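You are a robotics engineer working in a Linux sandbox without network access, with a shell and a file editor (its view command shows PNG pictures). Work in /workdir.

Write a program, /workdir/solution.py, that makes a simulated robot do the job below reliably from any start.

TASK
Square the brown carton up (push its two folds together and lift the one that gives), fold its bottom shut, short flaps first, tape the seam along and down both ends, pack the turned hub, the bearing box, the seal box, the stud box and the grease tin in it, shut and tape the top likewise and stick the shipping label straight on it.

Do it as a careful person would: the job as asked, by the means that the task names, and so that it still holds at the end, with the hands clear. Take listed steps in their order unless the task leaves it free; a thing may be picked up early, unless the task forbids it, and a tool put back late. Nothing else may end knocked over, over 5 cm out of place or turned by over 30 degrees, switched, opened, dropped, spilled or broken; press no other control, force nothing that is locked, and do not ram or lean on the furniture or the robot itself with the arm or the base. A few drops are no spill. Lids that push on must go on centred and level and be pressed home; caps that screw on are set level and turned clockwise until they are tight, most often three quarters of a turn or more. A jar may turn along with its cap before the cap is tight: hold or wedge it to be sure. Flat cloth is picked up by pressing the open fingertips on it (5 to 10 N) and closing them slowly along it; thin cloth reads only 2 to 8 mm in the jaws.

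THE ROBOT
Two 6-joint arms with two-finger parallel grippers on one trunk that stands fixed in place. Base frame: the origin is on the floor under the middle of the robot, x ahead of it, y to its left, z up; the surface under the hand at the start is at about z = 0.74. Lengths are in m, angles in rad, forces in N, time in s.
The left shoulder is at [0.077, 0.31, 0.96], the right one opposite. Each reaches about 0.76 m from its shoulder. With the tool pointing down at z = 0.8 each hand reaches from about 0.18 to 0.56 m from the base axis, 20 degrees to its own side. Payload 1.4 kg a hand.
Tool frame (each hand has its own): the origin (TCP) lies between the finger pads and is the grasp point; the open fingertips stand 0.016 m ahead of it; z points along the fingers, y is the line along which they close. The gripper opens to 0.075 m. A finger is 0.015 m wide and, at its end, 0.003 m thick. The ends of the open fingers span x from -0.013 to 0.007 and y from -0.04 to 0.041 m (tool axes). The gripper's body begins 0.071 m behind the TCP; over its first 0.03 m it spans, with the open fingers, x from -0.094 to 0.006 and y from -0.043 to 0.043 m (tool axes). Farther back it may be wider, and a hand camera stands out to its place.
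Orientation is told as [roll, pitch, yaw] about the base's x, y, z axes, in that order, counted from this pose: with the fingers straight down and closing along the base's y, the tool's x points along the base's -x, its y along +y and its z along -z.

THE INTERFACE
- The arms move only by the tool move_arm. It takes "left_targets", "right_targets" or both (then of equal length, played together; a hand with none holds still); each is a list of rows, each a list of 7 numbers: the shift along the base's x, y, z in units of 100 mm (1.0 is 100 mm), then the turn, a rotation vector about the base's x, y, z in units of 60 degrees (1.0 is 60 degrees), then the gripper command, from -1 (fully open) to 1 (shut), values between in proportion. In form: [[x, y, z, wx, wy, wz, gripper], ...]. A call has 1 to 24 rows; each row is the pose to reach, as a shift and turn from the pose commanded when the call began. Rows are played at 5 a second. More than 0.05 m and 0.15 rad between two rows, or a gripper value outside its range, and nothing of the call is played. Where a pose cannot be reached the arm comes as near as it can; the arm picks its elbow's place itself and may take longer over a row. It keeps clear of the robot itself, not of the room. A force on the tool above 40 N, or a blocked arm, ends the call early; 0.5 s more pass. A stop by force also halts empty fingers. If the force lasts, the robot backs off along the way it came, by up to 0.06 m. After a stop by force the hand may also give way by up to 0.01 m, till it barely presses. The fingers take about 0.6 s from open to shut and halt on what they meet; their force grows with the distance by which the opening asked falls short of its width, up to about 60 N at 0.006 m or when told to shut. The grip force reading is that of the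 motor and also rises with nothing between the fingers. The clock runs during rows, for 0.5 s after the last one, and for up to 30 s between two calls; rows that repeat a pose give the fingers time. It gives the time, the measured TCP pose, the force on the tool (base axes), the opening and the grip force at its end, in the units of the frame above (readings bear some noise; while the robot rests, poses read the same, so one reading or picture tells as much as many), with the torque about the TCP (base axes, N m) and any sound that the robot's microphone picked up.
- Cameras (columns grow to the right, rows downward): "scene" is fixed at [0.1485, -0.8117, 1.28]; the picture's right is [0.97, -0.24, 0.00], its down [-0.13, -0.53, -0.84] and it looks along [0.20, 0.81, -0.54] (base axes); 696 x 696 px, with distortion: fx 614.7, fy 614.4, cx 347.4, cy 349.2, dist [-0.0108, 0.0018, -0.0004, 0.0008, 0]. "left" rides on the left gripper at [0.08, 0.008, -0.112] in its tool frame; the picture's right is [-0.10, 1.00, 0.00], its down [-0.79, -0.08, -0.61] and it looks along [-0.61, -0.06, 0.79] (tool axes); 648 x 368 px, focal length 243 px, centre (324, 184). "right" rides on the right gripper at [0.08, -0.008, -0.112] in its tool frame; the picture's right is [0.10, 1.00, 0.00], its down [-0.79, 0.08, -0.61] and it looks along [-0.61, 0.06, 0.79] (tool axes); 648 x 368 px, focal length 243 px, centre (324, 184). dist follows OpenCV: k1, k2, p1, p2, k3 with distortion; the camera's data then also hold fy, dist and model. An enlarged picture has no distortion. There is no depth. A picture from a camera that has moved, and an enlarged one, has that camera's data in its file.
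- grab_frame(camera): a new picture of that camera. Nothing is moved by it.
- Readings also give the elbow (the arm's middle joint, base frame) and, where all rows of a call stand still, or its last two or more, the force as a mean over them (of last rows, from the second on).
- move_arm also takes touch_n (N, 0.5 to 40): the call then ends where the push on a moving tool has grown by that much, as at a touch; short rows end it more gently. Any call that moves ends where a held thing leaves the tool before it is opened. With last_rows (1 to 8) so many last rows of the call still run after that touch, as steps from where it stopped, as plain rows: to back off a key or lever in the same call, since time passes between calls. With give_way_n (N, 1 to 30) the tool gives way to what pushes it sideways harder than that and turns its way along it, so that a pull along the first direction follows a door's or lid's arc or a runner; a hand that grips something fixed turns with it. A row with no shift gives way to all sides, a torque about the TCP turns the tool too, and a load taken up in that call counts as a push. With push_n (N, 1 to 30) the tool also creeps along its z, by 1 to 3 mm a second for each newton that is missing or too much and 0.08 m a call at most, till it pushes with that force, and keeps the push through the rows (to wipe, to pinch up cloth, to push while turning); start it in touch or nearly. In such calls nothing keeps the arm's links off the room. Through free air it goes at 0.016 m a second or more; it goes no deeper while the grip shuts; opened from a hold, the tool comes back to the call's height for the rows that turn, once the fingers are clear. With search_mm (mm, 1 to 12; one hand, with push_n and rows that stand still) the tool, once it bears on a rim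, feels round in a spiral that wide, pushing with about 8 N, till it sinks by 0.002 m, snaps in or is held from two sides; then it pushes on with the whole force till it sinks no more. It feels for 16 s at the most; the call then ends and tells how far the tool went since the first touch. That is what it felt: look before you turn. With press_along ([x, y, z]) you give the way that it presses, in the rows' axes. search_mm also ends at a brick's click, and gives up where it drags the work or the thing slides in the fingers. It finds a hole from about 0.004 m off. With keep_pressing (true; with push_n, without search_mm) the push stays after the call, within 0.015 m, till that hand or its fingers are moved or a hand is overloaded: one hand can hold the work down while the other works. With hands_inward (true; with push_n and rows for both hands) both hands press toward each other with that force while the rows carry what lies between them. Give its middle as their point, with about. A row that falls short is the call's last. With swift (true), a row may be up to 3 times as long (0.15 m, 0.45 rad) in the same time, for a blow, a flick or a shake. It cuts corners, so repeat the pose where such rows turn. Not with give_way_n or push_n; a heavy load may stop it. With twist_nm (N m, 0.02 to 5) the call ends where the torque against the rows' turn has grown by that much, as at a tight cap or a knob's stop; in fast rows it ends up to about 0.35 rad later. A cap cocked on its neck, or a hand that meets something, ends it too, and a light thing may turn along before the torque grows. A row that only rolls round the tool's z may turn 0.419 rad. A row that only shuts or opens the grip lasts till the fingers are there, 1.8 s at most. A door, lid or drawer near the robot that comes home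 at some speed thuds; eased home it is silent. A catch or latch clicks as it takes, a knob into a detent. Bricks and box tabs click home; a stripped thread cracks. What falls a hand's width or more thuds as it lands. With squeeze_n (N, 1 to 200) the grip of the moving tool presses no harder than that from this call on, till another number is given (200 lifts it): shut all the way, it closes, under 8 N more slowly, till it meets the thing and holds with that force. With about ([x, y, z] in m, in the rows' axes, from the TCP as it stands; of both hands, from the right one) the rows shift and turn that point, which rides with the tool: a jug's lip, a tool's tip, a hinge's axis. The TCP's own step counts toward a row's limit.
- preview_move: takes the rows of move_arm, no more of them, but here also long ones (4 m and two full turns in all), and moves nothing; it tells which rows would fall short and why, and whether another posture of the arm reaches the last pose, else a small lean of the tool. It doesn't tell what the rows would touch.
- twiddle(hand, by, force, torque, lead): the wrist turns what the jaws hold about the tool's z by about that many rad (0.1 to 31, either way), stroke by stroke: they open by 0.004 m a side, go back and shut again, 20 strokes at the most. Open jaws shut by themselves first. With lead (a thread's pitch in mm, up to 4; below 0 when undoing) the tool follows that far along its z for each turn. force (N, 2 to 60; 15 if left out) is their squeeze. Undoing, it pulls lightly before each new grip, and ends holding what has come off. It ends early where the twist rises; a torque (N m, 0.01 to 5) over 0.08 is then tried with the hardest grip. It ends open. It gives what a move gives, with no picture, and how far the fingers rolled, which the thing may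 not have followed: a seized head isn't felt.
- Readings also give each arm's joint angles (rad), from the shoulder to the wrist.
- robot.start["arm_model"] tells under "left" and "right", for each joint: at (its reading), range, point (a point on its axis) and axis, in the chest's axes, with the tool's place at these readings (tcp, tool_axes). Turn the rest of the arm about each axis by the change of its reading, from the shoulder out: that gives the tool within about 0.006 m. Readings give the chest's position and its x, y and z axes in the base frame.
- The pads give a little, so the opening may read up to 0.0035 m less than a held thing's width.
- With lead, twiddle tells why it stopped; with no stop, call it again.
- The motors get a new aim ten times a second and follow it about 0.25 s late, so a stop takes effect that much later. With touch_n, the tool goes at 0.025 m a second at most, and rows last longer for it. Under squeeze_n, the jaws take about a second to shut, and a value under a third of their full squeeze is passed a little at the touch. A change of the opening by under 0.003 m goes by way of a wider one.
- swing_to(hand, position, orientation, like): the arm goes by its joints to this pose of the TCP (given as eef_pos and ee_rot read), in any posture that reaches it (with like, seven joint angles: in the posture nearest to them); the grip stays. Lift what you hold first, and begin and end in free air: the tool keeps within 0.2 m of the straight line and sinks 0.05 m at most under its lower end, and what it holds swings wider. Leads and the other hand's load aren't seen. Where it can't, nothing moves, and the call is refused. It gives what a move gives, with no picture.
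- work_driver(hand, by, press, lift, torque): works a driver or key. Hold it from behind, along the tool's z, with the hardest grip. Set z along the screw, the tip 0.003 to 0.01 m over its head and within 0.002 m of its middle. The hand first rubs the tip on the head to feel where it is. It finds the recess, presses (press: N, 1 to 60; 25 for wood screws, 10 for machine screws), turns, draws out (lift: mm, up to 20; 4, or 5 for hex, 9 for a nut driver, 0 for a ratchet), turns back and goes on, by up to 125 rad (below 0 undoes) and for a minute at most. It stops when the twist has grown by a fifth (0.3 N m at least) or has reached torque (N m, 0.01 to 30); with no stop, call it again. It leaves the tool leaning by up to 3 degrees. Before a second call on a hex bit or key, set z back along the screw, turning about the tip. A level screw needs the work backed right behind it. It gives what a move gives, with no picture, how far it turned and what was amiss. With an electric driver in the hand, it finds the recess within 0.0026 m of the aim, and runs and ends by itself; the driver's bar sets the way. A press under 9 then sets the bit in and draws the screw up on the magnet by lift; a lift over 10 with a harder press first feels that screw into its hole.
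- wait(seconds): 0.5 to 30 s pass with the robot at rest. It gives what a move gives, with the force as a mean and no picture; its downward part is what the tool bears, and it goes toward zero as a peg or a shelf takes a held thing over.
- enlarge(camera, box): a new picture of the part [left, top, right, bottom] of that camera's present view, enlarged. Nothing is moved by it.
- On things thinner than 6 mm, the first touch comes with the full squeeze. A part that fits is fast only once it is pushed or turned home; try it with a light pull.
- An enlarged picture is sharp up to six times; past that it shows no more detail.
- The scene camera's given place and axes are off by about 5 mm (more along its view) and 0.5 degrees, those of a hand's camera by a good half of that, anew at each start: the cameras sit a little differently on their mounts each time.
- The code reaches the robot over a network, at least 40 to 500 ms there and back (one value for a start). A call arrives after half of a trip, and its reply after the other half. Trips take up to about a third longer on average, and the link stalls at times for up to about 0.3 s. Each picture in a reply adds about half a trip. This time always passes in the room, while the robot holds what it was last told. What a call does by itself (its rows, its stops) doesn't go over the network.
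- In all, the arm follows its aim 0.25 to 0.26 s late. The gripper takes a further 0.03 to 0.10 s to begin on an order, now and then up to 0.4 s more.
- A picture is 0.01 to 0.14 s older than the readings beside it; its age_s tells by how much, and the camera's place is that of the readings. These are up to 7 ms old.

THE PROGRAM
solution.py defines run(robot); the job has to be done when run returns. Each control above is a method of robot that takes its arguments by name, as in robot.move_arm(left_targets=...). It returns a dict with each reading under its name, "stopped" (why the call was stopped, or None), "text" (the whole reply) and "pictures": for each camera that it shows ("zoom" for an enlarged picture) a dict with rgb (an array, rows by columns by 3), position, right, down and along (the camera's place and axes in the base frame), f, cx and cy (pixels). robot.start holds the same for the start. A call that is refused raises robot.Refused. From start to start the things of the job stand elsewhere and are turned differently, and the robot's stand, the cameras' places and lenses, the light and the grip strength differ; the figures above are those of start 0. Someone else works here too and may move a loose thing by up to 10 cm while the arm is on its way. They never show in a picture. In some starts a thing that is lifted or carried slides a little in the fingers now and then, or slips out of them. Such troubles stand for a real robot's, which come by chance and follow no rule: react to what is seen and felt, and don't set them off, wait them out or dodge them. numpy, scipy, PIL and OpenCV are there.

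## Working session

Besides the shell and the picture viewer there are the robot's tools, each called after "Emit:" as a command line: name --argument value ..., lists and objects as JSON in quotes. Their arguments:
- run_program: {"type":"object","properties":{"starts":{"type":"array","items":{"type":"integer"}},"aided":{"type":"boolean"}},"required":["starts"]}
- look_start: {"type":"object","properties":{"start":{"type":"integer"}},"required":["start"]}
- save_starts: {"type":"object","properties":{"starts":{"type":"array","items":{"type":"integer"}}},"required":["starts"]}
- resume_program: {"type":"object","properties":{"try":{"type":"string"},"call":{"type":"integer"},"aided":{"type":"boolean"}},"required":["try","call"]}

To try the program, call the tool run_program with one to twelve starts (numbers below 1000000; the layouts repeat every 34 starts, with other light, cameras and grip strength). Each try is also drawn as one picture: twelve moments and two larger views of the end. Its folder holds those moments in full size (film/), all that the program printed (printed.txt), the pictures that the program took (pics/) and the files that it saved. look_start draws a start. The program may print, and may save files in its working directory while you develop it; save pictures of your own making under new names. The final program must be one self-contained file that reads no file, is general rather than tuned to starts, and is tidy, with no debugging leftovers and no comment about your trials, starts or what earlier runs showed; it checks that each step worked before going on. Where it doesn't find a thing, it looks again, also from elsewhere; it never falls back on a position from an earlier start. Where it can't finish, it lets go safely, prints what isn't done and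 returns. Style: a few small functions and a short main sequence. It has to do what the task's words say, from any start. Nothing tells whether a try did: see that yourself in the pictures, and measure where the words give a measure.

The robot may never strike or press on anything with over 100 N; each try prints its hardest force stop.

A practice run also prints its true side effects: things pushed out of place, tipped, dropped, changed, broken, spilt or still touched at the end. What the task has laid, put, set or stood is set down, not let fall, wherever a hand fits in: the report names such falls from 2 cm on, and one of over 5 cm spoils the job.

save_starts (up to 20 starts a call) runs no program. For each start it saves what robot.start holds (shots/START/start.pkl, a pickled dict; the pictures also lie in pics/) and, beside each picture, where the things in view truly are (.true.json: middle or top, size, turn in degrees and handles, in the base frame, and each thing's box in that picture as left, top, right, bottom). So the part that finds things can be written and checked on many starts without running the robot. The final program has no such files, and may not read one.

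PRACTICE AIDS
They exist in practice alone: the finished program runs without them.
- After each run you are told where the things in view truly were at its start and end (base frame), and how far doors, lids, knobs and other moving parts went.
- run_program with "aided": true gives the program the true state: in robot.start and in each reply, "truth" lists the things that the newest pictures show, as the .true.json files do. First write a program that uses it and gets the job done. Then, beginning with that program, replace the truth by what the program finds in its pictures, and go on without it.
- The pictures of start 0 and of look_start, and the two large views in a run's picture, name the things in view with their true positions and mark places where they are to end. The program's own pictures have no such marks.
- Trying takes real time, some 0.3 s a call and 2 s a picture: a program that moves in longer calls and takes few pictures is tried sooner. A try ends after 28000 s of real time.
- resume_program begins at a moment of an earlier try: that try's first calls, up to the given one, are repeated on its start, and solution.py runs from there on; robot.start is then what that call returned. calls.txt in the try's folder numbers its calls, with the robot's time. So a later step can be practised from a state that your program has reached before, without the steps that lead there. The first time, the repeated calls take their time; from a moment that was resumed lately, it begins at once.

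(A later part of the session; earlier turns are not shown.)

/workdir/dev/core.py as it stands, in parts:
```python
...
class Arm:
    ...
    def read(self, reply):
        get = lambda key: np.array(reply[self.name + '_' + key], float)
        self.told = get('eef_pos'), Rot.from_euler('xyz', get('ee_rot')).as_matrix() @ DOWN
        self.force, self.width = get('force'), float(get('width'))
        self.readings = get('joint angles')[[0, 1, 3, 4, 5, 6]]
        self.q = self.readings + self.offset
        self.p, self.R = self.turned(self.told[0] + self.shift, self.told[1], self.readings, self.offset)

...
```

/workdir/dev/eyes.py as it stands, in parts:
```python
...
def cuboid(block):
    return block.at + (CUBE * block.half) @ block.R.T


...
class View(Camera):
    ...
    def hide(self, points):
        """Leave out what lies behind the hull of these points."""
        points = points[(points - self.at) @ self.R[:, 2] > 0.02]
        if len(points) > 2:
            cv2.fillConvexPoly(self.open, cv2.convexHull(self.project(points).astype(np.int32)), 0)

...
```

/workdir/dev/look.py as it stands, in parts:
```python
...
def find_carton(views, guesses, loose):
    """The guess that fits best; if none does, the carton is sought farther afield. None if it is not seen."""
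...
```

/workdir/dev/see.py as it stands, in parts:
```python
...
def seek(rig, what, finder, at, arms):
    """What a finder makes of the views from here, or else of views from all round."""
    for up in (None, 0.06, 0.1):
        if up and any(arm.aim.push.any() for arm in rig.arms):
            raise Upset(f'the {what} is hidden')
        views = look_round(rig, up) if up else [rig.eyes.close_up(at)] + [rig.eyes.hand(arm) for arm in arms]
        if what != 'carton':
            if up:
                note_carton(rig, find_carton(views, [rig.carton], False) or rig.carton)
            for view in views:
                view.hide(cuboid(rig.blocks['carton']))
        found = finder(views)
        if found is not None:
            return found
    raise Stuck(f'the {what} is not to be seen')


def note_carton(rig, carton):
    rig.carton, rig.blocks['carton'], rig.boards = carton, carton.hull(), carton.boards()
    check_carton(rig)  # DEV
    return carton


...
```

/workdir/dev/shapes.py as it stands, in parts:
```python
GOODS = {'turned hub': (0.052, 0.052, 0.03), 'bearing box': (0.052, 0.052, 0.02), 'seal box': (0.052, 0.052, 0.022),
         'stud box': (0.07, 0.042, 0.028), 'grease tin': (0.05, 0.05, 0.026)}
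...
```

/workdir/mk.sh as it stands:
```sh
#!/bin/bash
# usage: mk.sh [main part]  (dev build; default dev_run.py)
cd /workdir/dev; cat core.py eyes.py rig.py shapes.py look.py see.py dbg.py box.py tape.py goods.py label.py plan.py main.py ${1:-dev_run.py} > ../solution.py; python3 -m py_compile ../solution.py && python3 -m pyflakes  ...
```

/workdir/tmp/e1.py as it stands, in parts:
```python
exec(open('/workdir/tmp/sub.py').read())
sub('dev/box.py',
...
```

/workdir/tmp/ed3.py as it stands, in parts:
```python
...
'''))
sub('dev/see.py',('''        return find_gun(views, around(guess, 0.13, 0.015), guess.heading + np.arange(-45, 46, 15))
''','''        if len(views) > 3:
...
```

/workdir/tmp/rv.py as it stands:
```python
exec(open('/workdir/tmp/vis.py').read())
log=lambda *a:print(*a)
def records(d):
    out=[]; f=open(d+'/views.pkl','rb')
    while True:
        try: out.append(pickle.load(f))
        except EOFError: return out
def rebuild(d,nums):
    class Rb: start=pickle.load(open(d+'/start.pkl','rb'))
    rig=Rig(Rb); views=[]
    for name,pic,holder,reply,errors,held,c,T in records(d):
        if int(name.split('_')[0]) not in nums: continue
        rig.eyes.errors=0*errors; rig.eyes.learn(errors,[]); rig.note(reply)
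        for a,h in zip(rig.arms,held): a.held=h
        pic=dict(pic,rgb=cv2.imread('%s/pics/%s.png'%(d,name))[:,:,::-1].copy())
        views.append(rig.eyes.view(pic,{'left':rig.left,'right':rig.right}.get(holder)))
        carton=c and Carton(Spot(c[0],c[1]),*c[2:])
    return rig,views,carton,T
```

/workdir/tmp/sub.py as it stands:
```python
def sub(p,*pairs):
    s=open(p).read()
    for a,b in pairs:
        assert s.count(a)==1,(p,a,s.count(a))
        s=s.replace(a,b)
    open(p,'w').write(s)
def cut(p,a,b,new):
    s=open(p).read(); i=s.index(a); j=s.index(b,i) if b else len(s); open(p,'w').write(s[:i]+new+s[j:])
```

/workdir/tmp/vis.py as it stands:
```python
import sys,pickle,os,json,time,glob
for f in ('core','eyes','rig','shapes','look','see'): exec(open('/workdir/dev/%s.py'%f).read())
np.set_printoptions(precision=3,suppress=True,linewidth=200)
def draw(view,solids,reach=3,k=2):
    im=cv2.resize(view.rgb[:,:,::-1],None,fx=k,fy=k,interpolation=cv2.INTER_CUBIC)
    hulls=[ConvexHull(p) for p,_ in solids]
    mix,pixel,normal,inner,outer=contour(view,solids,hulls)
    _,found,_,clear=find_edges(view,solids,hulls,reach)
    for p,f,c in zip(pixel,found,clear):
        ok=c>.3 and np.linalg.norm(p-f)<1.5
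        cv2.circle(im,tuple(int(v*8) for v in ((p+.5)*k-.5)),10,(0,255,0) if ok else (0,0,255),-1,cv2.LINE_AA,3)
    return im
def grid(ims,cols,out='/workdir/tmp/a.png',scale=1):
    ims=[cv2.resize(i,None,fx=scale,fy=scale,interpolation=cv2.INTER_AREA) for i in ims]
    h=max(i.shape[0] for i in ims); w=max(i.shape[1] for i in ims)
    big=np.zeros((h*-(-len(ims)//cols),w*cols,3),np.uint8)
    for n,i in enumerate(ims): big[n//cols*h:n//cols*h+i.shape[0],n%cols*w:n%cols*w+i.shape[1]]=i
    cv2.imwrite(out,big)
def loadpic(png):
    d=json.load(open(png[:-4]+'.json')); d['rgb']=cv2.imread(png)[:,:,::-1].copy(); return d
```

```bash
cd /workdir; cat tmp/f13.py | head -30; python3 tmp/f13.py 2>&1 | tail -50 | cut -c1-170
```

```text
exec(open('/workdir/tmp/rv.py').read())
exec(open('/workdir/dev/tape.py').read())
import re,glob
for d in sorted(glob.glob('runs/06[0-9]_*')):
    try: recs=records(d)
    except Exception: continue
    t=open(d+'/trace.txt').read(); out=[]; last=None
    for r in recs:
        if r[2]=='right' and len(r[5][1])==0 and 0.016<r[3]['right_width']<.03 and 'red tape gun' in r[-1]:
            g=r[-1]['red tape gun']; F=Rot.from_euler('xyz',r[3]['right_ee_rot']).as_matrix()@DOWN; axes=F@REVERSED.R.T
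            if np.linalg.norm(np.array(g['centre'])-r[3]['right_eef_pos'])>.12: continue
            v=(np.array(g['centre'])-g['handles'][0])@axes; out.append('%.0f'%-np.degrees(np.arctan2(v[2],v[0])))
            last=r[3]['right_gripper_force']
    slips=re.findall(r'^(\w) t(\d+) at (\S+) .*held thing left',t,re.M)
    lifts=len(re.findall(r'^grip sag',t,re.M))
    if out or slips: print(d[5:],'F',last,'lifts',lifts,' '.join(out),slips)
060_start68 F 59.7 lifts 8 131 134 135 -0 -2 -0 0 -2 -0 135 131 [('R', '49', '509,-697,875')]
060_start70 F 57.5 lifts 1 136 136 []
060_start72 F 52.8 lifts 3 136 135 []
060_start75 F 53.5 lifts 2 135 135 0 1 0 0 1 1 1 1 0 0 1 1 []
060_start85 F 50.0 lifts 2 133 134 []
060_start93 F 58.8 lifts 2 136 136 -0 1 1 0 2 1 0 2 0 -0 2 0 [('L', '228', '353,-184,754'), ('R', '228', '425,-305,874')]
061_start75 F 54.5 lifts 0 0 1 1 -0 1 0 1 1 1 0 0 0 []
062_start102 F 60.3 lifts 8 132 135 2 1 2 -1 -2 -1 -1 -2 -1 17 18 19 134 135 127 [('R', '1412', '497,-717,835')]
062_start104 F 58.5 lifts 2 135 136 -2 2 -2 -2 2 -1 -2 2 -2 -2 2 []
062_start106 F 52.6 lifts 3 136 135 134 135 134 135 135 134 134 134 []
062_start108 F 56.2 lifts 4 136 135 1 1 1 []
062_start119 F 49.6 lifts 2 133 134 1 -1 2 []
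062_start123 F 56.9 lifts 2 135 137 []
062_start126 F 51.0 lifts 2 135 137 []
062_start130 F 54.6 lifts 1 133 133 []
063_start139 F 55.7 lifts 3 -2 -2 -2 2 -2 -2 -2 -2 []
063_start144 F 53.9 lifts 12 3 -0 3 2 -0 2 []
064_start171 F 58.6 lifts 1 -0 3 -0 -0 2 -0 -1 3 -0 -1 2 -0 []
064_start175 F 59.0 lifts 12 -1 5 3 -1 5 8 -1 5 8 -1 1 2 []
064_start181 F 52.4 lifts 9 0 2 -0 0 2 1 []
064_start183 F 54.0 lifts 3 1 -0 [('R', '495', '556,-450,994'), ('R', '663', '318,-21,1007')]
064_start185 F 51.4 lifts 1 17 14 16 -0 -2 0 -0 -2 1 []
064_start188 F 57.4 lifts 2 -0 [('R', '567', '553,-332,1031')]
064_start189 F 56.3 lifts 2 0 -0 1 0 -0 1 1 0 1 0 -0 0 []
064_start190 F 53.6 lifts 10 1 2 1 [('L', '176', '504,-56,840')]
064_start193 F 53.0 lifts 9 0 -0 1 []
065_start204 F 60.1 lifts 11 -1 -0 -1 -0 -1 -0 -1 0 []
065_start211 F 54.3 lifts 2 -0 -0 0 1 -0 0 -0 [('R', '680', '384,-484,980')]
065_start212 F 54.1 lifts 3 2 18 57 18 9 7 7 7 7 [('L', '129', '409,-13,829')]
065_start229 F 59.1 lifts 11 0 1 1 0 0 2 1 0 0 2 0 []
067_start210 F 55.2 lifts 4 1 1 3 1 1 0 1 2 1 1 1 1 1 1 1 1 2 [('L', '81', '390,-39,816'), ('L', '222', '592,-170,828')]
067_start221 F 50.0 lifts 2 1 -1 -2 1 -1 -2 1 -1 1 -2 -1 1 -1 0 2 -0 []
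067_start230 F 59.5 lifts 0 1 -2 -3 2 -3 -5 1 0 -2 -4 3 -1 -3 1 1 2 [('R', '759', '541,-602,927')]
067_start233 F 54.5 lifts 12 -0 -0 -1 -1 0 -0 -0 -0 -0 -0 0 1 -1 -0 -1 0 1 0 -0 0 -0 []
067_start234 F 52.9 lifts 10 -1 1 -1 1 0 -1 0 -0 []
067_start235 F 54.1 lifts 13 -0 -1 -2 -0 -1 -3 -0 -1 -2 0 -1 -2 -0 -2 0 0 -1 -3 -0 -1 -2 []
067_start236 F 54.7 lifts 1 0 1 2 0 1 1 0 1 1 1 2 2 -1 1 1 0 1 1 []
067_start237 F 54.5 lifts 10 0 1 1 15 15 1 1 1 [('R', '868', '340,62,816')]
068_start238 F 59.7 lifts 2 -1 [('L', '94', '430,9,827'), ('R', '448', '402,-375,987')]
068_start240 F 58.2 lifts 2 -2 7 7 -2 2 3 []
068_start254 F 59.7 lifts 9 -1 -0 1 -0 -0 1 0 [('R', '404', '419,-462,973')]
068_start255 F 49.8 lifts 14 1 -2 -3 1 -1 -2 [('L', '99', '424,85,815')]
068_start262 F 50.8 lifts 2 -1 2 -1 1 -1 2 -1 2 -0 2 -1 2 -1 1 []
068_start264 F 58.9 lifts 10 1 -3 -5 []
068_start265 F 57.4 lifts 14 -1 0 -2 -0 -0 -1 [('L', '592', '361,360,1017'), ('L', '908', '321,300,825'), ('L', '1160', '426,153,814'), ('L', '1241', '362,39,820')]
068_start267 F 53.9 lifts 13 -0 4 4 -0 2 2 -0 1 0 []
068_start269 F 54.0 lifts 4 -0 -1 -2 []
068_start270 F 53.8 lifts 10 -0 6 6 -0 6 -1 2 -0 1 2 0 5 4 []
```

```bash
cd /workdir; for r in 064_start183 064_start188 065_start211 067_start230 068_start238 068_start254 $(cd runs; ls -d 072_*); do grep -n '^R .*held thing left' runs/$r/trace.txt | cut -d: -f1 | while read n; do echo "== $r"; sed -n "$((n-7)),$((n+60))p" runs/$r/trace.txt | grep -E 'left the|^# red|gun in hand|gun tow|FAIL|^grip' | cut -c1-110 | head -7; done; done; python3 - <<'E'
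exec(open('/workdir/tmp/rv.py').read())
import glob
for d in ['064_start183','064_start188','065_start211','067_start230','068_start238','068_start254','072_start288']:
    g=[r[-1]['red tape gun'] for r in records('runs/'+d) if 'red tape gun' in r[-1]]
    print(d,g[-1]['centre'],g[-1]['yaw'],g[-1].get('tilt'))
E
```

```text
== 064_start183
R t495 at 556,-450,994 e 87,272,82 d -26,-5,45 F 1,-1,0 w0.0 c231/48 stopped in row 14 (right hand): the held 
note move the tape gun stopped in row 14 (right hand): the held thing left the tool; the commanded pose is now
== 064_start183
grip turned hub 0.038
grip sag [-2.012 -1.207 -3.726]
R t663 at 318,-21,1007 e -68,160,58 d 14,-5,-40 F 1,0,1 w0.0 c176/45 stopped in row 8 (right hand): the held t
note pack the turned hub stopped in row 8 (right hand): the held thing left the tool; the commanded pose is no
note FAIL pack Stuck('the turned hub is not to be seen') [('until', 1221), ('<lambda>', 1964), ('pack_good', 1
== 064_start188
gun in hand q0.57 [ 2.189 -0.879  5.902] [ 0.556 -2.445  1.875] err [-1. -5.  6.]
R t567 at 553,-332,1031 e 9,-31,22 d 28,23,-29 F -1,1,-1 w0.0 c160/49 stopped in row 19 (right hand): the held
note tape the seam stopped in row 19 (right hand): the held thing left the tool; the commanded pose is now the
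note FAIL tape Stuck('the tape gun is not to be seen') [('until', 1221), ('step', 1752), ('take_gun', 1600), (
== 065_start211
R t680 at 384,-484,980 e 0,-10,14 d -6,-2,4 F -1,0,0 w0.0 c6/0 stopped in row 24 (right hand): the held thing 
note move the tape gun stopped in row 24 (right hand): the held thing left the tool; the commanded pose is now
note FAIL tape Stuck('the tape gun is not to be seen') [('until', 1251), ('step', 1807), ('take_gun', 1654), (
== 067_start230
# red tape 0.366,-0.721,20 err -7,0,1
gun in hand 0.425 T-0.1
R t759 at 541,-602,927 e 110,-160,32 d 45,36,-72 F 0,-1,0 w0.0 c178/93 stopped in row 8 (right hand): the held
note tape the seam stopped in row 8 (right hand): the held thing left the tool; the commanded pose is now the 
# red tape 0.372,-0.730,26 err -8,1,1
gun in hand 0.430 T-0.1
gun in hand 0.430 T1.1
== 068_start238
gun in hand 0.421 T0.0
R t448 at 402,-375,987 e -110,-48,112 d 15,20,-18 F -1,2,-2 w0.3 c131/39 stopped in row 8 (right hand): the he
note tape the seam stopped in row 8 (right hand): the held thing left the tool; the commanded pose is now the 
# red tape 0.353,-0.726,150 err 4,2,-17
gun tow -0.07 -1.199017905106865
== 068_start254
# red tape 0.316,-0.719,21 err -11,-2,0
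gun in hand 0.421 T0.4
R t404 at 419,-462,973 e 63,-17,59 d 22,17,-29 F 2,-5,0 w0.4 c66/42 stopped in row 18 (right hand): the held t
note tape the seam stopped in row 18 (right hand): the held thing left the tool; the commanded pose is now the
# red tape 0.413,-0.729,64 err -3,-5,3
gun tow -0.07 -1.2012713468775864
# red tape 0.414,-0.728,62 err -2,-4,1
== 072_start272
grip seal box 0.0483
grip sag [ 1.237  0.7   -3.187]
R t675 at 425,108,821 e 14,224,-122 d 4,7,-73 F -1,-1,0 w0.1 c262/73 stopped in row 1 (right hand): the held t
note pack the seal box stopped in row 1 (right hand): the held thing left the tool; the commanded pose is now 
grip seal box 0.0479
grip sag [ 0.416 -0.566 -5.953]
grip stud box 0.0
== 072_start284
grip grease tin 0.0484
R t874 at 340,20,813 e -1,-1,-5 d 0,0,0 F 0,0,0 w0.2 c6/1 stopped in row 3 (right hand): the held thing left t
note pack the grease tin stopped in row 3 (right hand): the held thing left the tool; the commanded pose is no
== 072_start288
grip bearing box 0.0519
grip sag [ 1.136 -0.491 -3.092]
R t739 at 303,41,943 e -77,123,-52 d -6,-7,75 F 0,1,0 w0.0 c145/72 stopped in row 10 (right hand): the held th
note pack the bearing box stopped in row 10 (right hand): the held thing left the tool; the commanded pose is 
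grip bearing box 0.0523
grip sag [-0.713  3.397 -3.175]
grip bearing box 0.0518
== 072_start288
# red tape 0.319,-0.719,21 err -9,-4,1
gun in hand 0.428 T0.6
R t1208 at 452,-351,946 e 4,-7,45 d 22,17,-26 F -1,1,0 w0.0 c110/44 stopped in row 20 (right hand): the held t
note tape the seam stopped in row 20 (right hand): the held thing left the tool; the commanded pose is now the
064_start183 [0.596, -0.603, 0.769] 107.0 0
064_start188 [0.767, -0.523, 0.769] 89.0 0
065_start211 [0.326, -0.072, 1.087] -30.0 93
067_start230 [0.383, -0.731, 0.769] 20.0 0
068_start238 [0.25, -0.783, 0.767] 177.0 176
068_start254 [0.5, -0.6, 0.769] 21.0 0
072_start288 [0.671, -0.486, 0.769] 154.0 0
```

```bash
cd /workdir; python3 - <<'E'
exec(open('/workdir/tmp/sub.py').read())
sub('dev/see.py',("""        if what != 'carton':
            if up:
                note_carton(rig, find_carton(views, [rig.carton], False) or rig.carton)
            for view in views:
                view.hide(cuboid(rig.blocks['carton']))
""","""        if what != 'carton':
            if up:
                note_carton(rig, find_carton(views, [rig.carton], False) or rig.carton)
            for view in views:
                for name in {'carton', *['roll', 'handle'] * (what in GOODS)} & set(rig.blocks):
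                    view.hide(cuboid(rig.blocks[name]))
"""))
E
(OMP_NUM_THREADS=1 timeout 500 python3 tmp/g4.py 2 4 6 22 24 21 18 17 36 38 70 72 2>&1 | cut -c1-260); ./mk.sh
```

```text
2 0.37 beL20s0>43,28 stSLIDEl l24 e0.07>54,7 stL46s15>41,10 | 1s | stL0s0>51,34 tuL35>41,4 (12) beL0s0>43,6 (30) seL0s0>43,6 (30) stL0s0>41,6 (11) grL0>43,6 (16) 1s
4 0.27 beL0s0>35,20 tuL20>41,12 stSLIDEr l25 e0.07>61,-15 stR46s-15>37,-3 stL0s0>45,22 | 1s | tuL0>43,4 (0) (30) (30) stL0s0>35,2 (0) grL35>35,2 (0) 1s
6 0.32 stL0s0>37,22 tuL0>37,30 beR20s0>39,2 beL0s0>47,26 | 0s | seL0s0>51,8 tuL0>39,6 (12) beL0s0>37,6 (30) seL0s0>37,6 (30) stL0s0>39,6 (11) grL0>39,6 (16) 1s
22 0.32 beL0s0>37,20 stL20s0>47,20 tuL0>49,12 | 0s | seL20s0>57,20 tuL0>39,2 (0) (30) seL20s0>39,2 (30) stL0s0>39,2 (0) grL46>39,2 (0) 1s
24 0.32 beL20s0>37,20 stSLIDEl l25 e0.07>50,5 | 0s | seL0s0>43,28 tuL0>39,2 (0) (30) seL0s0>39,2 (30) stL0s0>39,2 (0) grL0>39,2 (0) 1s
21 0.22 beL0s0>35,26 tuL0>43,32 | 0s | tuL0>27,2 (0) beL0s0>27,2 (30) (30) stL0s0>29,2 (0) grL0>29,2 (0) 1s
18 0.32 beL20s0>37,24 seL35s0>45,18 | 0s | grL0>53,24 tuL0>39,6 (12) beL0s0>37,6 (30) seL0s0>37,6 (30) stL20s0>39,6 (11) grL0>39,6 (16) 1s
17 0.36 beL0s0>41,20 stL20s0>41,10 | 0s | stL0s0>41,30 tuL52>41,6 (12) beL0s0>43,6 (30) seL0s0>43,6 (30) stL0s0>41,6 (11) grL0>43,6 (16) 2s
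36 0.37 beL20s0>41,30 stL0s0>41,10 | 0s | stL0s0>51,24 tuL35>41,4 (12) beL0s0>43,6 (30) seL0s0>43,6 (30) stL0s0>41,6 (11) grL0>43,6 (16) 1s
38 0.27 tuL20>35,20 beR20s0>35,-3 beL0s0>41,12 stSLIDEr l37 e0.07>64,-26 stR35s0>35,-3 stL0s0>45,22 | 3s | tuL20>43,2 (0) (30) (30) stL0s0>35,2 (0) grL35>35,2 (0) 1s
70 0.36 beL20s0>41,20 stSLIDEl l24 e0.07>50,6 stL0s0>41,10 | 0s | stL0s0>41,30 tuL35>41,4 (12) beL0s0>43,6 (30) seL0s0>43,6 (30) stL0s0>41,6 (11) grL0>43,6 (16) 1s
72 0.28 beL0s0>35,20 tuL20>41,12 stSLIDEr l37 e0.07>65,-19 stR35s15>41,2 stL0s0>45,22 | 4s | tuL0>43,4 (0) (30) (30) stL0s0>35,2 (0) grL20>35,4 (0) 1s
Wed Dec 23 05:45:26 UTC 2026
```

Emit:
run_program --starts '[308,309,310,312,315,325,326,327,328,329,330,334]' --aided true

```text
start 308: the program crashed; ended at 43 s after 22 calls; force stops 0; side effects: none; picture: runs/073_start308/film.png
truly, at the start (base frame, m): turned hub middle [0.625, 0.142, 0.755], turned -119.0 degrees; brown carton inside top [0.452, -0.224, 0.818], turned -77.0 degrees; bearing box middle [0.466, -0.032, 0.75], turned 54.0 degrees; seal box middle [0.521, 0.149, 0.751], turned -75.0 degrees; stud box middle [0.546, 0.028, 0.754], turned 88.0 degrees; grease tin middle [0.431, 0.195, 0.753], turned 161.0 degrees; shipping label middle [0.627, 0.012, 0.815], turned -91.0 degrees; brown carton left bottom flap middle [0.406, -0.204, 0.748], turned to 0.0 degrees (shut 90.0, open 0.0); brown carton front bottom flap middle [0.409, -0.234, 0.742], turned to 0.0 degrees (shut 90.0, open 0.0); brown carton left wall middle [0.484, -0.186, 0.748], turned to 2.0 degrees (shut 90.0, open 0.0); brown carton back bottom flap middle [0.443, -0.38, 0.751], turned to 0.0 degrees (shut 90.0, open 0.0); brown carton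 left top flap middle [0.562, -0.168, 0.748], turned to 0.0 degrees (shut 90.0, open 0.0); brown carton front top flap middle [0.573, -0.196, 0.742], turned to 0.0 degrees (shut 90.0, open 0.0); brown carton right bottom flap middle [0.454, -0.409, 0.744], turned to -0.0 degrees (shut 90.0, open 0.0); brown carton back wall middle [0.525, -0.361, 0.751], turned to 178.0 degrees (shut 90.0, open 0.0); brown carton right wall middle [0.531, -0.391, 0.744], turned to 2.0 degrees (shut 90.0, open 0.0)
truly, at the end (base frame, m): brown carton middle [0.491, -0.215, 0.742], turned -77.0 degrees; turned hub middle [0.625, 0.142, 0.755], turned -119.0 degrees; brown carton inside top [0.452, -0.224, 0.818], turned -77.0 degrees; bearing box middle [0.466, -0.032, 0.75], turned 54.0 degrees; seal box middle [0.521, 0.149, 0.751], turned -75.0 degrees; stud box middle [0.546, 0.028, 0.754], turned 88.0 degrees; grease tin middle [0.431, 0.195, 0.753], turned 161.0 degrees; shipping label middle [0.627, 0.012, 0.815], turned -91.0 degrees; brown carton back bottom flap middle [0.443, -0.38, 0.751], turned to 0.0 degrees (shut 90.0, open 0.0); brown carton right bottom flap middle [0.454, -0.409, 0.744], turned to -0.0 degrees (shut 90.0, open 0.0); brown carton right wall middle [0.531, -0.391, 0.744], turned to 2.0 degrees (shut 90.0, open 0.0); brown carton back wall middle [0.525, -0.361, 0.751], turned to 178.0 degrees (shut 90.0, open 0.0); red tape gun middle [0.591, -0.555, 0.769], turned 31.0 degrees; brown carton front bottom flap middle [0.409, -0.234, 0.742], turned to 0.0 degrees (shut 90.0, open 0.0); brown carton right top flap middle [0.609, -0.373, 0.744], turned to -0.0 degrees (shut 90.0, open 0.0); brown carton left bottom flap middle [0.406, -0.204, 0.748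], turned to 0.0 degrees (shut 90.0, open 0.0)
truly, parts that move: brown carton left bottom flap turns from 90 (shut) to 0 (open) degrees: 0 at the start, 0 to 0 on the way, 0 at the end; brown carton front bottom flap turns from 90 (shut) to 0 (open) degrees: 0 at the start, 0 to 0 on the way, 0 at the end; brown carton left wall turns from 90 (shut) to 0 (open) degrees: 2 at the start, 2 to 2 on the way, 2 at the end; brown carton back bottom flap turns from 90 (shut) to 0 (open) degrees: 0 at the start, 0 to 0 on the way, 0 at the end; brown carton left top flap turns from 90 (shut) to 0 (open) degrees: 0 at the start, 0 to 0 on the way, 0 at the end; brown carton front top flap turns from 90 (shut) to 0 (open) degrees: 0 at the start, 0 to 0 on the way, 0 at the end; brown carton right bottom flap turns from 90 (shut) to 0 (open) degrees: -0 at the start, -0 to -0 on the way, -0 at the end; brown carton back wall turns from 90 (shut) to 0 (open) degrees: 178 at the start, 178 to 178 on the way, 178 at the end
Traceback (most recent call last):
  File "solution.py", line 2464, in run
    run_steps(robot, list(zip(NAMES, [step for _, step in STEPS] + [let_go])))
    ~~~~~~~~~^^^^^^^^^^^^^^^^^^^^^^^^^^^^^^^^^^^^^^^^^^^^^^^^^^^^^^^^^^^^^^^^^
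  File "solution.py", line 1253, in run_steps
    if k and n != name: checkpoint(rig, k, n)
                        ~~~~~~~~~~^^^^^^^^^^^
  File "solution.py", line 1232, in checkpoint
    pickle.dump((name, state, rig.eyes.errors, [{n: freeze(v) for n, v in vars(a).items()} for a in rig.arms], rig.start0), open('/workdir/ckpt/%d_%.2f.pkl' % (start_no(), rig.robot.t), 'wb'))
    ~~~~~~~~~~~^^^^^^^^^^^^^^^^^^^^^^^^^^^^^^^^^^^^^^^^^^^^^^^^^^^^^^^^^^^^^^^^^^^^^^^^^^^^^^^^^^^^^^^^^^^^^^^^^^^^^^^^^^^^^^^^^^^^^^^^^^^^^^^^^^^^^^^^^^^^^^^^^^^^^^^^^^^^^^^^^^^^^^^^^^^^^^^^^
_pickle.PicklingError: Can't pickle <class '<run_path>.Block'>: import of module '<run_path>' failed

start 309: the program crashed; ended at 44 s after 22 calls; force stops 0; side effects: none; picture: runs/073_start309/film.png
truly, at the start (base frame, m): brown carton middle [0.506, -0.262, 0.742], turned -104.0 degrees; turned hub middle [0.505, 0.071, 0.755], turned -165.0 degrees; brown carton inside top [0.467, -0.252, 0.818], turned -104.0 degrees; bearing box middle [0.443, 0.238, 0.75], turned 143.0 degrees; seal box middle [0.614, 0.171, 0.751], turned -49.0 degrees; stud box middle [0.546, -0.056, 0.754], turned 19.0 degrees; grease tin middle [0.408, -0.012, 0.753], turned -64.0 degrees; shipping label middle [0.658, 0.012, 0.815], turned -79.0 degrees; brown carton front bottom flap middle [0.424, -0.242, 0.742], turned to 0.0 degrees (shut 90.0, open 0.0); brown carton left bottom flap middle [0.435, -0.214, 0.748], turned to 0.0 degrees (shut 90.0, open 0.0); brown carton back bottom flap middle [0.389, -0.388, 0.751], turned to 0.0 degrees (shut 90.0, open 0.0); brown carton right bottom flap middle [0.386, -0.418, 0.744], turned to -0.0 degrees (shut 90.0, open 0.0); brown carton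 left wall middle [0.513, -0.232, 0.748], turned to 2.0 degrees (shut 90.0, open 0.0); brown carton back wall middle [0.471, -0.407, 0.751], turned to 178.0 degrees (shut 90.0, open 0.0); brown carton right wall middle [0.464, -0.437, 0.744], turned to 2.0 degrees (shut 90.0, open 0.0); brown carton left top flap middle [0.59, -0.251, 0.748], turned to 0.0 degrees (shut 90.0, open 0.0)
truly, at the end (base frame, m): brown carton middle [0.506, -0.262, 0.742], turned -104.0 degrees; turned hub middle [0.505, 0.071, 0.755], turned -165.0 degrees; brown carton inside top [0.467, -0.252, 0.818], turned -104.0 degrees; bearing box middle [0.443, 0.238, 0.75], turned 143.0 degrees; seal box middle [0.614, 0.171, 0.751], turned -49.0 degrees; stud box middle [0.546, -0.056, 0.754], turned 19.0 degrees; grease tin middle [0.408, -0.012, 0.753], turned -64.0 degrees; shipping label middle [0.658, 0.012, 0.815], turned -79.0 degrees; brown carton right bottom flap middle [0.386, -0.418, 0.744], turned to -0.0 degrees (shut 90.0, open 0.0); brown carton back bottom flap middle [0.389, -0.388, 0.751], turned to 0.0 degrees (shut 90.0, open 0.0); brown carton right wall middle [0.464, -0.437, 0.744], turned to 2.0 degrees (shut 90.0, open 0.0); brown carton back wall middle [0.471, -0.407, 0.751], turned to 178.0 degrees (shut 90.0, open 0.0); brown carton right top flap middle [0.541, -0.455, 0.744], turned to -0.0 degrees (shut 90.0, open 0.0); brown carton back top flap middle [0.552, -0.427, 0.751], turned to 0.0 degrees (shut 90.0, open 0.0); brown carton front bottom flap middle [0.424, -0.242, 0.742], turned to 0.0 degrees (shut 90.0, open 0.0); brown carton left bottom flap middle [0.435, -0.214, 0.748], turned to 0.0 degrees (shut 90.0, open 0.0)
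truly, parts that move: brown carton front bottom flap turns from 90 (shut) to 0 (open) degrees: 0 at the start, 0 to 0 on the way, 0 at the end; brown carton left bottom flap turns from 90 (shut) to 0 (open) degrees: 0 at the start, 0 to 0 on the way, 0 at the end; brown carton back bottom flap turns from 90 (shut) to 0 (open) degrees: 0 at the start, 0 to 0 on the way, 0 at the end; brown carton right bottom flap turns from 90 (shut) to 0 (open) degrees: -0 at the start, -0 to -0 on the way, -0 at the end; brown carton left wall turns from 90 (shut) to 0 (open) degrees: 2 at the start, 2 to 2 on the way, 2 at the end; brown carton back wall turns from 90 (shut) to 0 (open) degrees: 178 at the start, 178 to 178 on the way, 178 at the end; brown carton right wall turns from 90 (shut) to 0 (open) degrees: 2 at the start, 2 to 2 on the way, 2 at the end; brown carton left top flap turns from 90 (shut) to 0 (open) degrees: 0 at the start, 0 to 0 on the way, 0 at the end
Traceback (most recent call last):
  File "solution.py", line 2464, in run
    run_steps(robot, list(zip(NAMES, [step for _, step in STEPS] + [let_go])))
    ~~~~~~~~~^^^^^^^^^^^^^^^^^^^^^^^^^^^^^^^^^^^^^^^^^^^^^^^^^^^^^^^^^^^^^^^^^
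  File "solution.py", line 1253, in run_steps
    if k and n != name: checkpoint(rig, k, n)
                        ~~~~~~~~~~^^^^^^^^^^^
  File "solution.py", line 1232, in checkpoint
    pickle.dump((name, state, rig.eyes.errors, [{n: freeze(v) for n, v in vars(a).items()} for a in rig.arms], rig.start0), open('/workdir/ckpt/%d_%.2f.pkl' % (start_no(), rig.robot.t), 'wb'))
    ~~~~~~~~~~~^^^^^^^^^^^^^^^^^^^^^^^^^^^^^^^^^^^^^^^^^^^^^^^^^^^^^^^^^^^^^^^^^^^^^^^^^^^^^^^^^^^^^^^^^^^^^^^^^^^^^^^^^^^^^^^^^^^^^^^^^^^^^^^^^^^^^^^^^^^^^^^^^^^^^^^^^^^^^^^^^^^^^^^^^^^^^^^^^
_pickle.PicklingError: Can't pickle <class '<run_path>.Block'>: import of module '<run_path>' failed

start 310: the program crashed; ended at 50 s after 22 calls; force stops 0; side effects: none; picture: runs/073_start310/film.png
truly, at the start (base frame, m): brown carton middle [0.474, -0.267, 0.742], turned -86.0 degrees; turned hub middle [0.462, 0.017, 0.755], turned -90.0 degrees; brown carton inside top [0.434, -0.27, 0.818], turned -86.0 degrees; bearing box middle [0.426, -0.063, 0.75], turned 42.0 degrees; seal box middle [0.343, 0.053, 0.751], turned -98.0 degrees; stud box middle [0.619, -0.265, 0.754], turned -87.0 degrees; grease tin middle [0.55, 0.071, 0.753], turned -83.0 degrees; shipping label middle [0.541, -0.052, 0.815], turned -90.0 degrees; brown carton left bottom flap middle [0.392, -0.243, 0.748], turned to 0.0 degrees (shut 90.0, open 0.0); brown carton front bottom flap middle [0.39, -0.274, 0.742], turned to 0.0 degrees (shut 90.0, open 0.0); brown carton left wall middle [0.472, -0.237, 0.748], turned to 2.0 degrees (shut 90.0, open 0.0); brown carton back bottom flap middle [0.401, -0.423, 0.751], turned to 0.0 degrees (shut 90.0, open 0.0); brown carton left top flap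 middle [0.551, -0.231, 0.748], turned to 0.0 degrees (shut 90.0, open 0.0); brown carton right bottom flap middle [0.408, -0.453, 0.744], turned to -0.0 degrees (shut 90.0, open 0.0); brown carton back wall middle [0.485, -0.417, 0.751], turned to 178.0 degrees (shut 90.0, open 0.0); brown carton front top flap middle [0.557, -0.261, 0.742], turned to 0.0 degrees (shut 90.0, open 0.0)
truly, at the end (base frame, m): brown carton middle [0.474, -0.267, 0.742], turned -86.0 degrees; turned hub middle [0.462, 0.017, 0.755], turned -90.0 degrees; brown carton inside top [0.434, -0.27, 0.818], turned -86.0 degrees; bearing box middle [0.426, -0.063, 0.75], turned 42.0 degrees; seal box middle [0.343, 0.053, 0.751], turned -98.0 degrees; stud box middle [0.619, -0.265, 0.754], turned -87.0 degrees; grease tin middle [0.55, 0.071, 0.753], turned -83.0 degrees; shipping label middle [0.541, -0.052, 0.815], turned -90.0 degrees; brown carton back bottom flap middle [0.401, -0.423, 0.751], turned to 0.0 degrees (shut 90.0, open 0.0); brown carton right bottom flap middle [0.408, -0.453, 0.744], turned to -0.0 degrees (shut 90.0, open 0.0); brown carton back wall middle [0.485, -0.417, 0.751], turned to 178.0 degrees (shut 90.0, open 0.0); brown carton right wall middle [0.487, -0.447, 0.744], turned to 2.0 degrees (shut 90.0, open 0.0); red tape gun middle [0.474, -0.664, 0.769], turned 12.0 degrees; brown carton right top flap middle [0.567, -0.441, 0.744], turned to -0.0 degrees (shut 90.0, open 0.0); brown carton back top flap middle [0.569, -0.411, 0.751], turned to 0.0 degrees (shut 90.0, open 0.0); brown carton front bottom flap middle [0.39, -0.274, 0.742], turned to 0.0 degrees (shut 90.0, open 0.0)
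truly, parts that move: brown carton left bottom flap turns from 90 (shut) to 0 (open) degrees: 0 at the start, 0 to 0 on the way, 0 at the end; brown carton front bottom flap turns from 90 (shut) to 0 (open) degrees: 0 at the start, 0 to 0 on the way, 0 at the end; brown carton left wall turns from 90 (shut) to 0 (open) degrees: 2 at the start, 2 to 2 on the way, 2 at the end; brown carton back bottom flap turns from 90 (shut) to 0 (open) degrees: 0 at the start, 0 to 0 on the way, 0 at the end; brown carton left top flap turns from 90 (shut) to 0 (open) degrees: 0 at the start, 0 to 0 on the way, 0 at the end; brown carton right bottom flap turns from 90 (shut) to 0 (open) degrees: -0 at the start, -0 to -0 on the way, -0 at the end; brown carton back wall turns from 90 (shut) to 0 (open) degrees: 178 at the start, 178 to 178 on the way, 178 at the end; brown carton front top flap turns from 90 (shut) to 0 (open) degrees: 0 at the start, 0 to 0 on the way, 0 at the end
Traceback (most recent call last):
  File "solution.py", line 2464, in run
    run_steps(robot, list(zip(NAMES, [step for _, step in STEPS] + [let_go])))
    ~~~~~~~~~^^^^^^^^^^^^^^^^^^^^^^^^^^^^^^^^^^^^^^^^^^^^^^^^^^^^^^^^^^^^^^^^^
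  File "solution.py", line 1253, in run_steps
    if k and n != name: checkpoint(rig, k, n)
                        ~~~~~~~~~~^^^^^^^^^^^
  File "solution.py", line 1232, in checkpoint
    pickle.dump((name, state, rig.eyes.errors, [{n: freeze(v) for n, v in vars(a).items()} for a in rig.arms], rig.start0), open('/workdir/ckpt/%d_%.2f.pkl' % (start_no(), rig.robot.t), 'wb'))
    ~~~~~~~~~~~^^^^^^^^^^^^^^^^^^^^^^^^^^^^^^^^^^^^^^^^^^^^^^^^^^^^^^^^^^^^^^^^^^^^^^^^^^^^^^^^^^^^^^^^^^^^^^^^^^^^^^^^^^^^^^^^^^^^^^^^^^^^^^^^^^^^^^^^^^^^^^^^^^^^^^^^^^^^^^^^^^^^^^^^^^^^^^^^^
_pickle.PicklingError: Can't pickle <class '<run_path>.Block'>: import of module '<run_path>' failed

start 312: the program crashed; ended at 42 s after 22 calls; force stops 0; side effects: none; picture: runs/073_start312/film.png
truly, at the start (base frame, m): brown carton middle [0.432, -0.272, 0.742], turned -62.0 degrees; turned hub middle [0.476, 0.066, 0.755], turned 42.0 degrees; brown carton inside top [0.397, -0.29, 0.818], turned -62.0 degrees; bearing box middle [0.589, -0.161, 0.75], turned 88.0 degrees; seal box middle [0.392, 0.124, 0.751], turned 0.0 degrees; stud box middle [0.387, -0.035, 0.754], turned -110.0 degrees; grease tin middle [0.481, 0.17, 0.753], turned 175.0 degrees; shipping label middle [0.606, -0.025, 0.815], turned -68.0 degrees; brown carton left bottom flap middle [0.347, -0.282, 0.748], turned to 0.0 degrees (shut 90.0, open 0.0); brown carton front bottom flap middle [0.357, -0.311, 0.742], turned to 0.0 degrees (shut 90.0, open 0.0); brown carton left wall middle [0.418, -0.245, 0.748], turned to 2.0 degrees (shut 90.0, open 0.0); brown carton left top flap middle [0.489, -0.208, 0.748], turned to 0.0 degrees (shut 90.0, open 0.0); brown carton back bottom flap middle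 [0.427, -0.444, 0.751], turned to 0.0 degrees (shut 90.0, open 0.0); brown carton front top flap middle [0.506, -0.233, 0.742], turned to 0.0 degrees (shut 90.0, open 0.0); brown carton back wall middle [0.501, -0.405, 0.751], turned to 178.0 degrees (shut 90.0, open 0.0); brown carton right bottom flap middle [0.444, -0.469, 0.744], turned to -0.0 degrees (shut 90.0, open 0.0)
truly, at the end (base frame, m): brown carton middle [0.432, -0.272, 0.742], turned -62.0 degrees; turned hub middle [0.476, 0.066, 0.755], turned 42.0 degrees; brown carton inside top [0.397, -0.29, 0.818], turned -62.0 degrees; bearing box middle [0.589, -0.161, 0.75], turned 88.0 degrees; seal box middle [0.392, 0.124, 0.751], turned 0.0 degrees; stud box middle [0.387, -0.035, 0.754], turned -110.0 degrees; grease tin middle [0.481, 0.17, 0.753], turned 175.0 degrees; shipping label middle [0.606, -0.025, 0.815], turned -68.0 degrees; brown carton back bottom flap middle [0.427, -0.444, 0.751], turned to 0.0 degrees (shut 90.0, open 0.0); brown carton right bottom flap middle [0.444, -0.469, 0.744], turned to -0.0 degrees (shut 90.0, open 0.0); brown carton back wall middle [0.501, -0.405, 0.751], turned to 178.0 degrees (shut 90.0, open 0.0); brown carton front bottom flap middle [0.357, -0.311, 0.742], turned to 0.0 degrees (shut 90.0, open 0.0); brown carton left bottom flap middle [0.347, -0.282, 0.748], turned to 0.0 degrees (shut 90.0, open 0.0); red tape gun middle [0.546, -0.607, 0.769], turned 3.0 degrees; brown carton left wall middle [0.418, -0.245, 0.748], turned to 2.0 degrees (shut 90.0, open 0.0); brown carton back top flap middle [0.575, -0.366, 0.751], turned to 0.0 degrees (shut 90.0, open 0.0)
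truly, parts that move: brown carton left bottom flap turns from 90 (shut) to 0 (open) degrees: 0 at the start, 0 to 0 on the way, 0 at the end; brown carton front bottom flap turns from 90 (shut) to 0 (open) degrees: 0 at the start, 0 to 0 on the way, 0 at the end; brown carton left wall turns from 90 (shut) to 0 (open) degrees: 2 at the start, 2 to 2 on the way, 2 at the end; brown carton left top flap turns from 90 (shut) to 0 (open) degrees: 0 at the start, 0 to 0 on the way, 0 at the end; brown carton back bottom flap turns from 90 (shut) to 0 (open) degrees: 0 at the start, 0 to 0 on the way, 0 at the end; brown carton front top flap turns from 90 (shut) to 0 (open) degrees: 0 at the start, 0 to 0 on the way, 0 at the end; brown carton back wall turns from 90 (shut) to 0 (open) degrees: 178 at the start, 178 to 178 on the way, 178 at the end; brown carton right bottom flap turns from 90 (shut) to 0 (open) degrees: -0 at the start, -0 to -0 on the way, -0 at the end
Traceback (most recent call last):
  File "solution.py", line 2464, in run
    run_steps(robot, list(zip(NAMES, [step for _, step in STEPS] + [let_go])))
    ~~~~~~~~~^^^^^^^^^^^^^^^^^^^^^^^^^^^^^^^^^^^^^^^^^^^^^^^^^^^^^^^^^^^^^^^^^
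  File "solution.py", line 1253, in run_steps
    if k and n != name: checkpoint(rig, k, n)
                        ~~~~~~~~~~^^^^^^^^^^^
  File "solution.py", line 1232, in checkpoint
    pickle.dump((name, state, rig.eyes.errors, [{n: freeze(v) for n, v in vars(a).items()} for a in rig.arms], rig.start0), open('/workdir/ckpt/%d_%.2f.pkl' % (start_no(), rig.robot.t), 'wb'))
    ~~~~~~~~~~~^^^^^^^^^^^^^^^^^^^^^^^^^^^^^^^^^^^^^^^^^^^^^^^^^^^^^^^^^^^^^^^^^^^^^^^^^^^^^^^^^^^^^^^^^^^^^^^^^^^^^^^^^^^^^^^^^^^^^^^^^^^^^^^^^^^^^^^^^^^^^^^^^^^^^^^^^^^^^^^^^^^^^^^^^^^^^^^^^
_pickle.PicklingError: Can't pickle <class '<run_path>.Block'>: import of module '<run_path>' failed

start 315: the program crashed; ended at 44 s after 22 calls; force stops 0; side effects: none; picture: runs/073_start315/film.png
truly, at the start (base frame, m): brown carton middle [0.413, -0.179, 0.742], turned -86.0 degrees; turned hub middle [0.443, 0.078, 0.755], turned -127.0 degrees; brown carton inside top [0.373, -0.182, 0.818], turned -86.0 degrees; bearing box middle [0.345, 0.004, 0.75], turned 15.0 degrees; seal box middle [0.355, 0.255, 0.751], turned 151.0 degrees; stud box middle [0.474, 0.183, 0.754], turned -148.0 degrees; grease tin middle [0.337, 0.118, 0.753], turned 44.0 degrees; shipping label middle [0.555, 0.022, 0.815], turned -96.0 degrees; brown carton left bottom flap middle [0.331, -0.154, 0.748], turned to 0.0 degrees (shut 90.0, open 0.0); brown carton front bottom flap middle [0.329, -0.184, 0.742], turned to 0.0 degrees (shut 90.0, open 0.0); brown carton left wall middle [0.411, -0.149, 0.748], turned to 2.0 degrees (shut 90.0, open 0.0); brown carton back bottom flap middle [0.339, -0.334, 0.751], turned to 0.0 degrees (shut 90.0, open 0.0); brown carton left top flap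 middle [0.491, -0.144, 0.748], turned to 0.0 degrees (shut 90.0, open 0.0); brown carton back wall middle [0.422, -0.329, 0.751], turned to 178.0 degrees (shut 90.0, open 0.0); brown carton right bottom flap middle [0.344, -0.364, 0.744], turned to -0.0 degrees (shut 90.0, open 0.0); brown carton front top flap middle [0.496, -0.174, 0.742], turned to 0.0 degrees (shut 90.0, open 0.0)
truly, at the end (base frame, m): brown carton middle [0.413, -0.179, 0.742], turned -86.0 degrees; turned hub middle [0.443, 0.078, 0.755], turned -127.0 degrees; brown carton inside top [0.373, -0.182, 0.818], turned -86.0 degrees; bearing box middle [0.345, 0.004, 0.75], turned 15.0 degrees; seal box middle [0.355, 0.255, 0.751], turned 151.0 degrees; stud box middle [0.474, 0.183, 0.754], turned -148.0 degrees; grease tin middle [0.337, 0.118, 0.753], turned 44.0 degrees; shipping label middle [0.555, 0.022, 0.815], turned -96.0 degrees; brown carton right bottom flap middle [0.344, -0.364, 0.744], turned to -0.0 degrees (shut 90.0, open 0.0); brown carton back bottom flap middle [0.339, -0.334, 0.751], turned to 0.0 degrees (shut 90.0, open 0.0); red tape gun middle [0.423, -0.651, 0.769], turned 26.0 degrees; brown carton right wall middle [0.424, -0.359, 0.744], turned to 2.0 degrees (shut 90.0, open 0.0); brown carton back wall middle [0.422, -0.329, 0.751], turned to 178.0 degrees (shut 90.0, open 0.0); brown carton right top flap middle [0.504, -0.354, 0.744], turned to -0.0 degrees (shut 90.0, open 0.0); brown carton back top flap middle [0.506, -0.323, 0.751], turned to 0.0 degrees (shut 90.0, open 0.0); label feeder middle [0.588, 0.019, 0.777], turned -96.0 degrees
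truly, parts that move: brown carton left bottom flap turns from 90 (shut) to 0 (open) degrees: 0 at the start, 0 to 0 on the way, 0 at the end; brown carton front bottom flap turns from 90 (shut) to 0 (open) degrees: 0 at the start, 0 to 0 on the way, 0 at the end; brown carton left wall turns from 90 (shut) to 0 (open) degrees: 2 at the start, 2 to 2 on the way, 2 at the end; brown carton back bottom flap turns from 90 (shut) to 0 (open) degrees: 0 at the start, 0 to 0 on the way, 0 at the end; brown carton left top flap turns from 90 (shut) to 0 (open) degrees: 0 at the start, 0 to 0 on the way, 0 at the end; brown carton back wall turns from 90 (shut) to 0 (open) degrees: 178 at the start, 178 to 178 on the way, 178 at the end; brown carton right bottom flap turns from 90 (shut) to 0 (open) degrees: -0 at the start, -0 to -0 on the way, -0 at the end; brown carton front top flap turns from 90 (shut) to 0 (open) degrees: 0 at the start, 0 to 0 on the way, 0 at the end
Traceback (most recent call last):
  File "solution.py", line 2464, in run
    run_steps(robot, list(zip(NAMES, [step for _, step in STEPS] + [let_go])))
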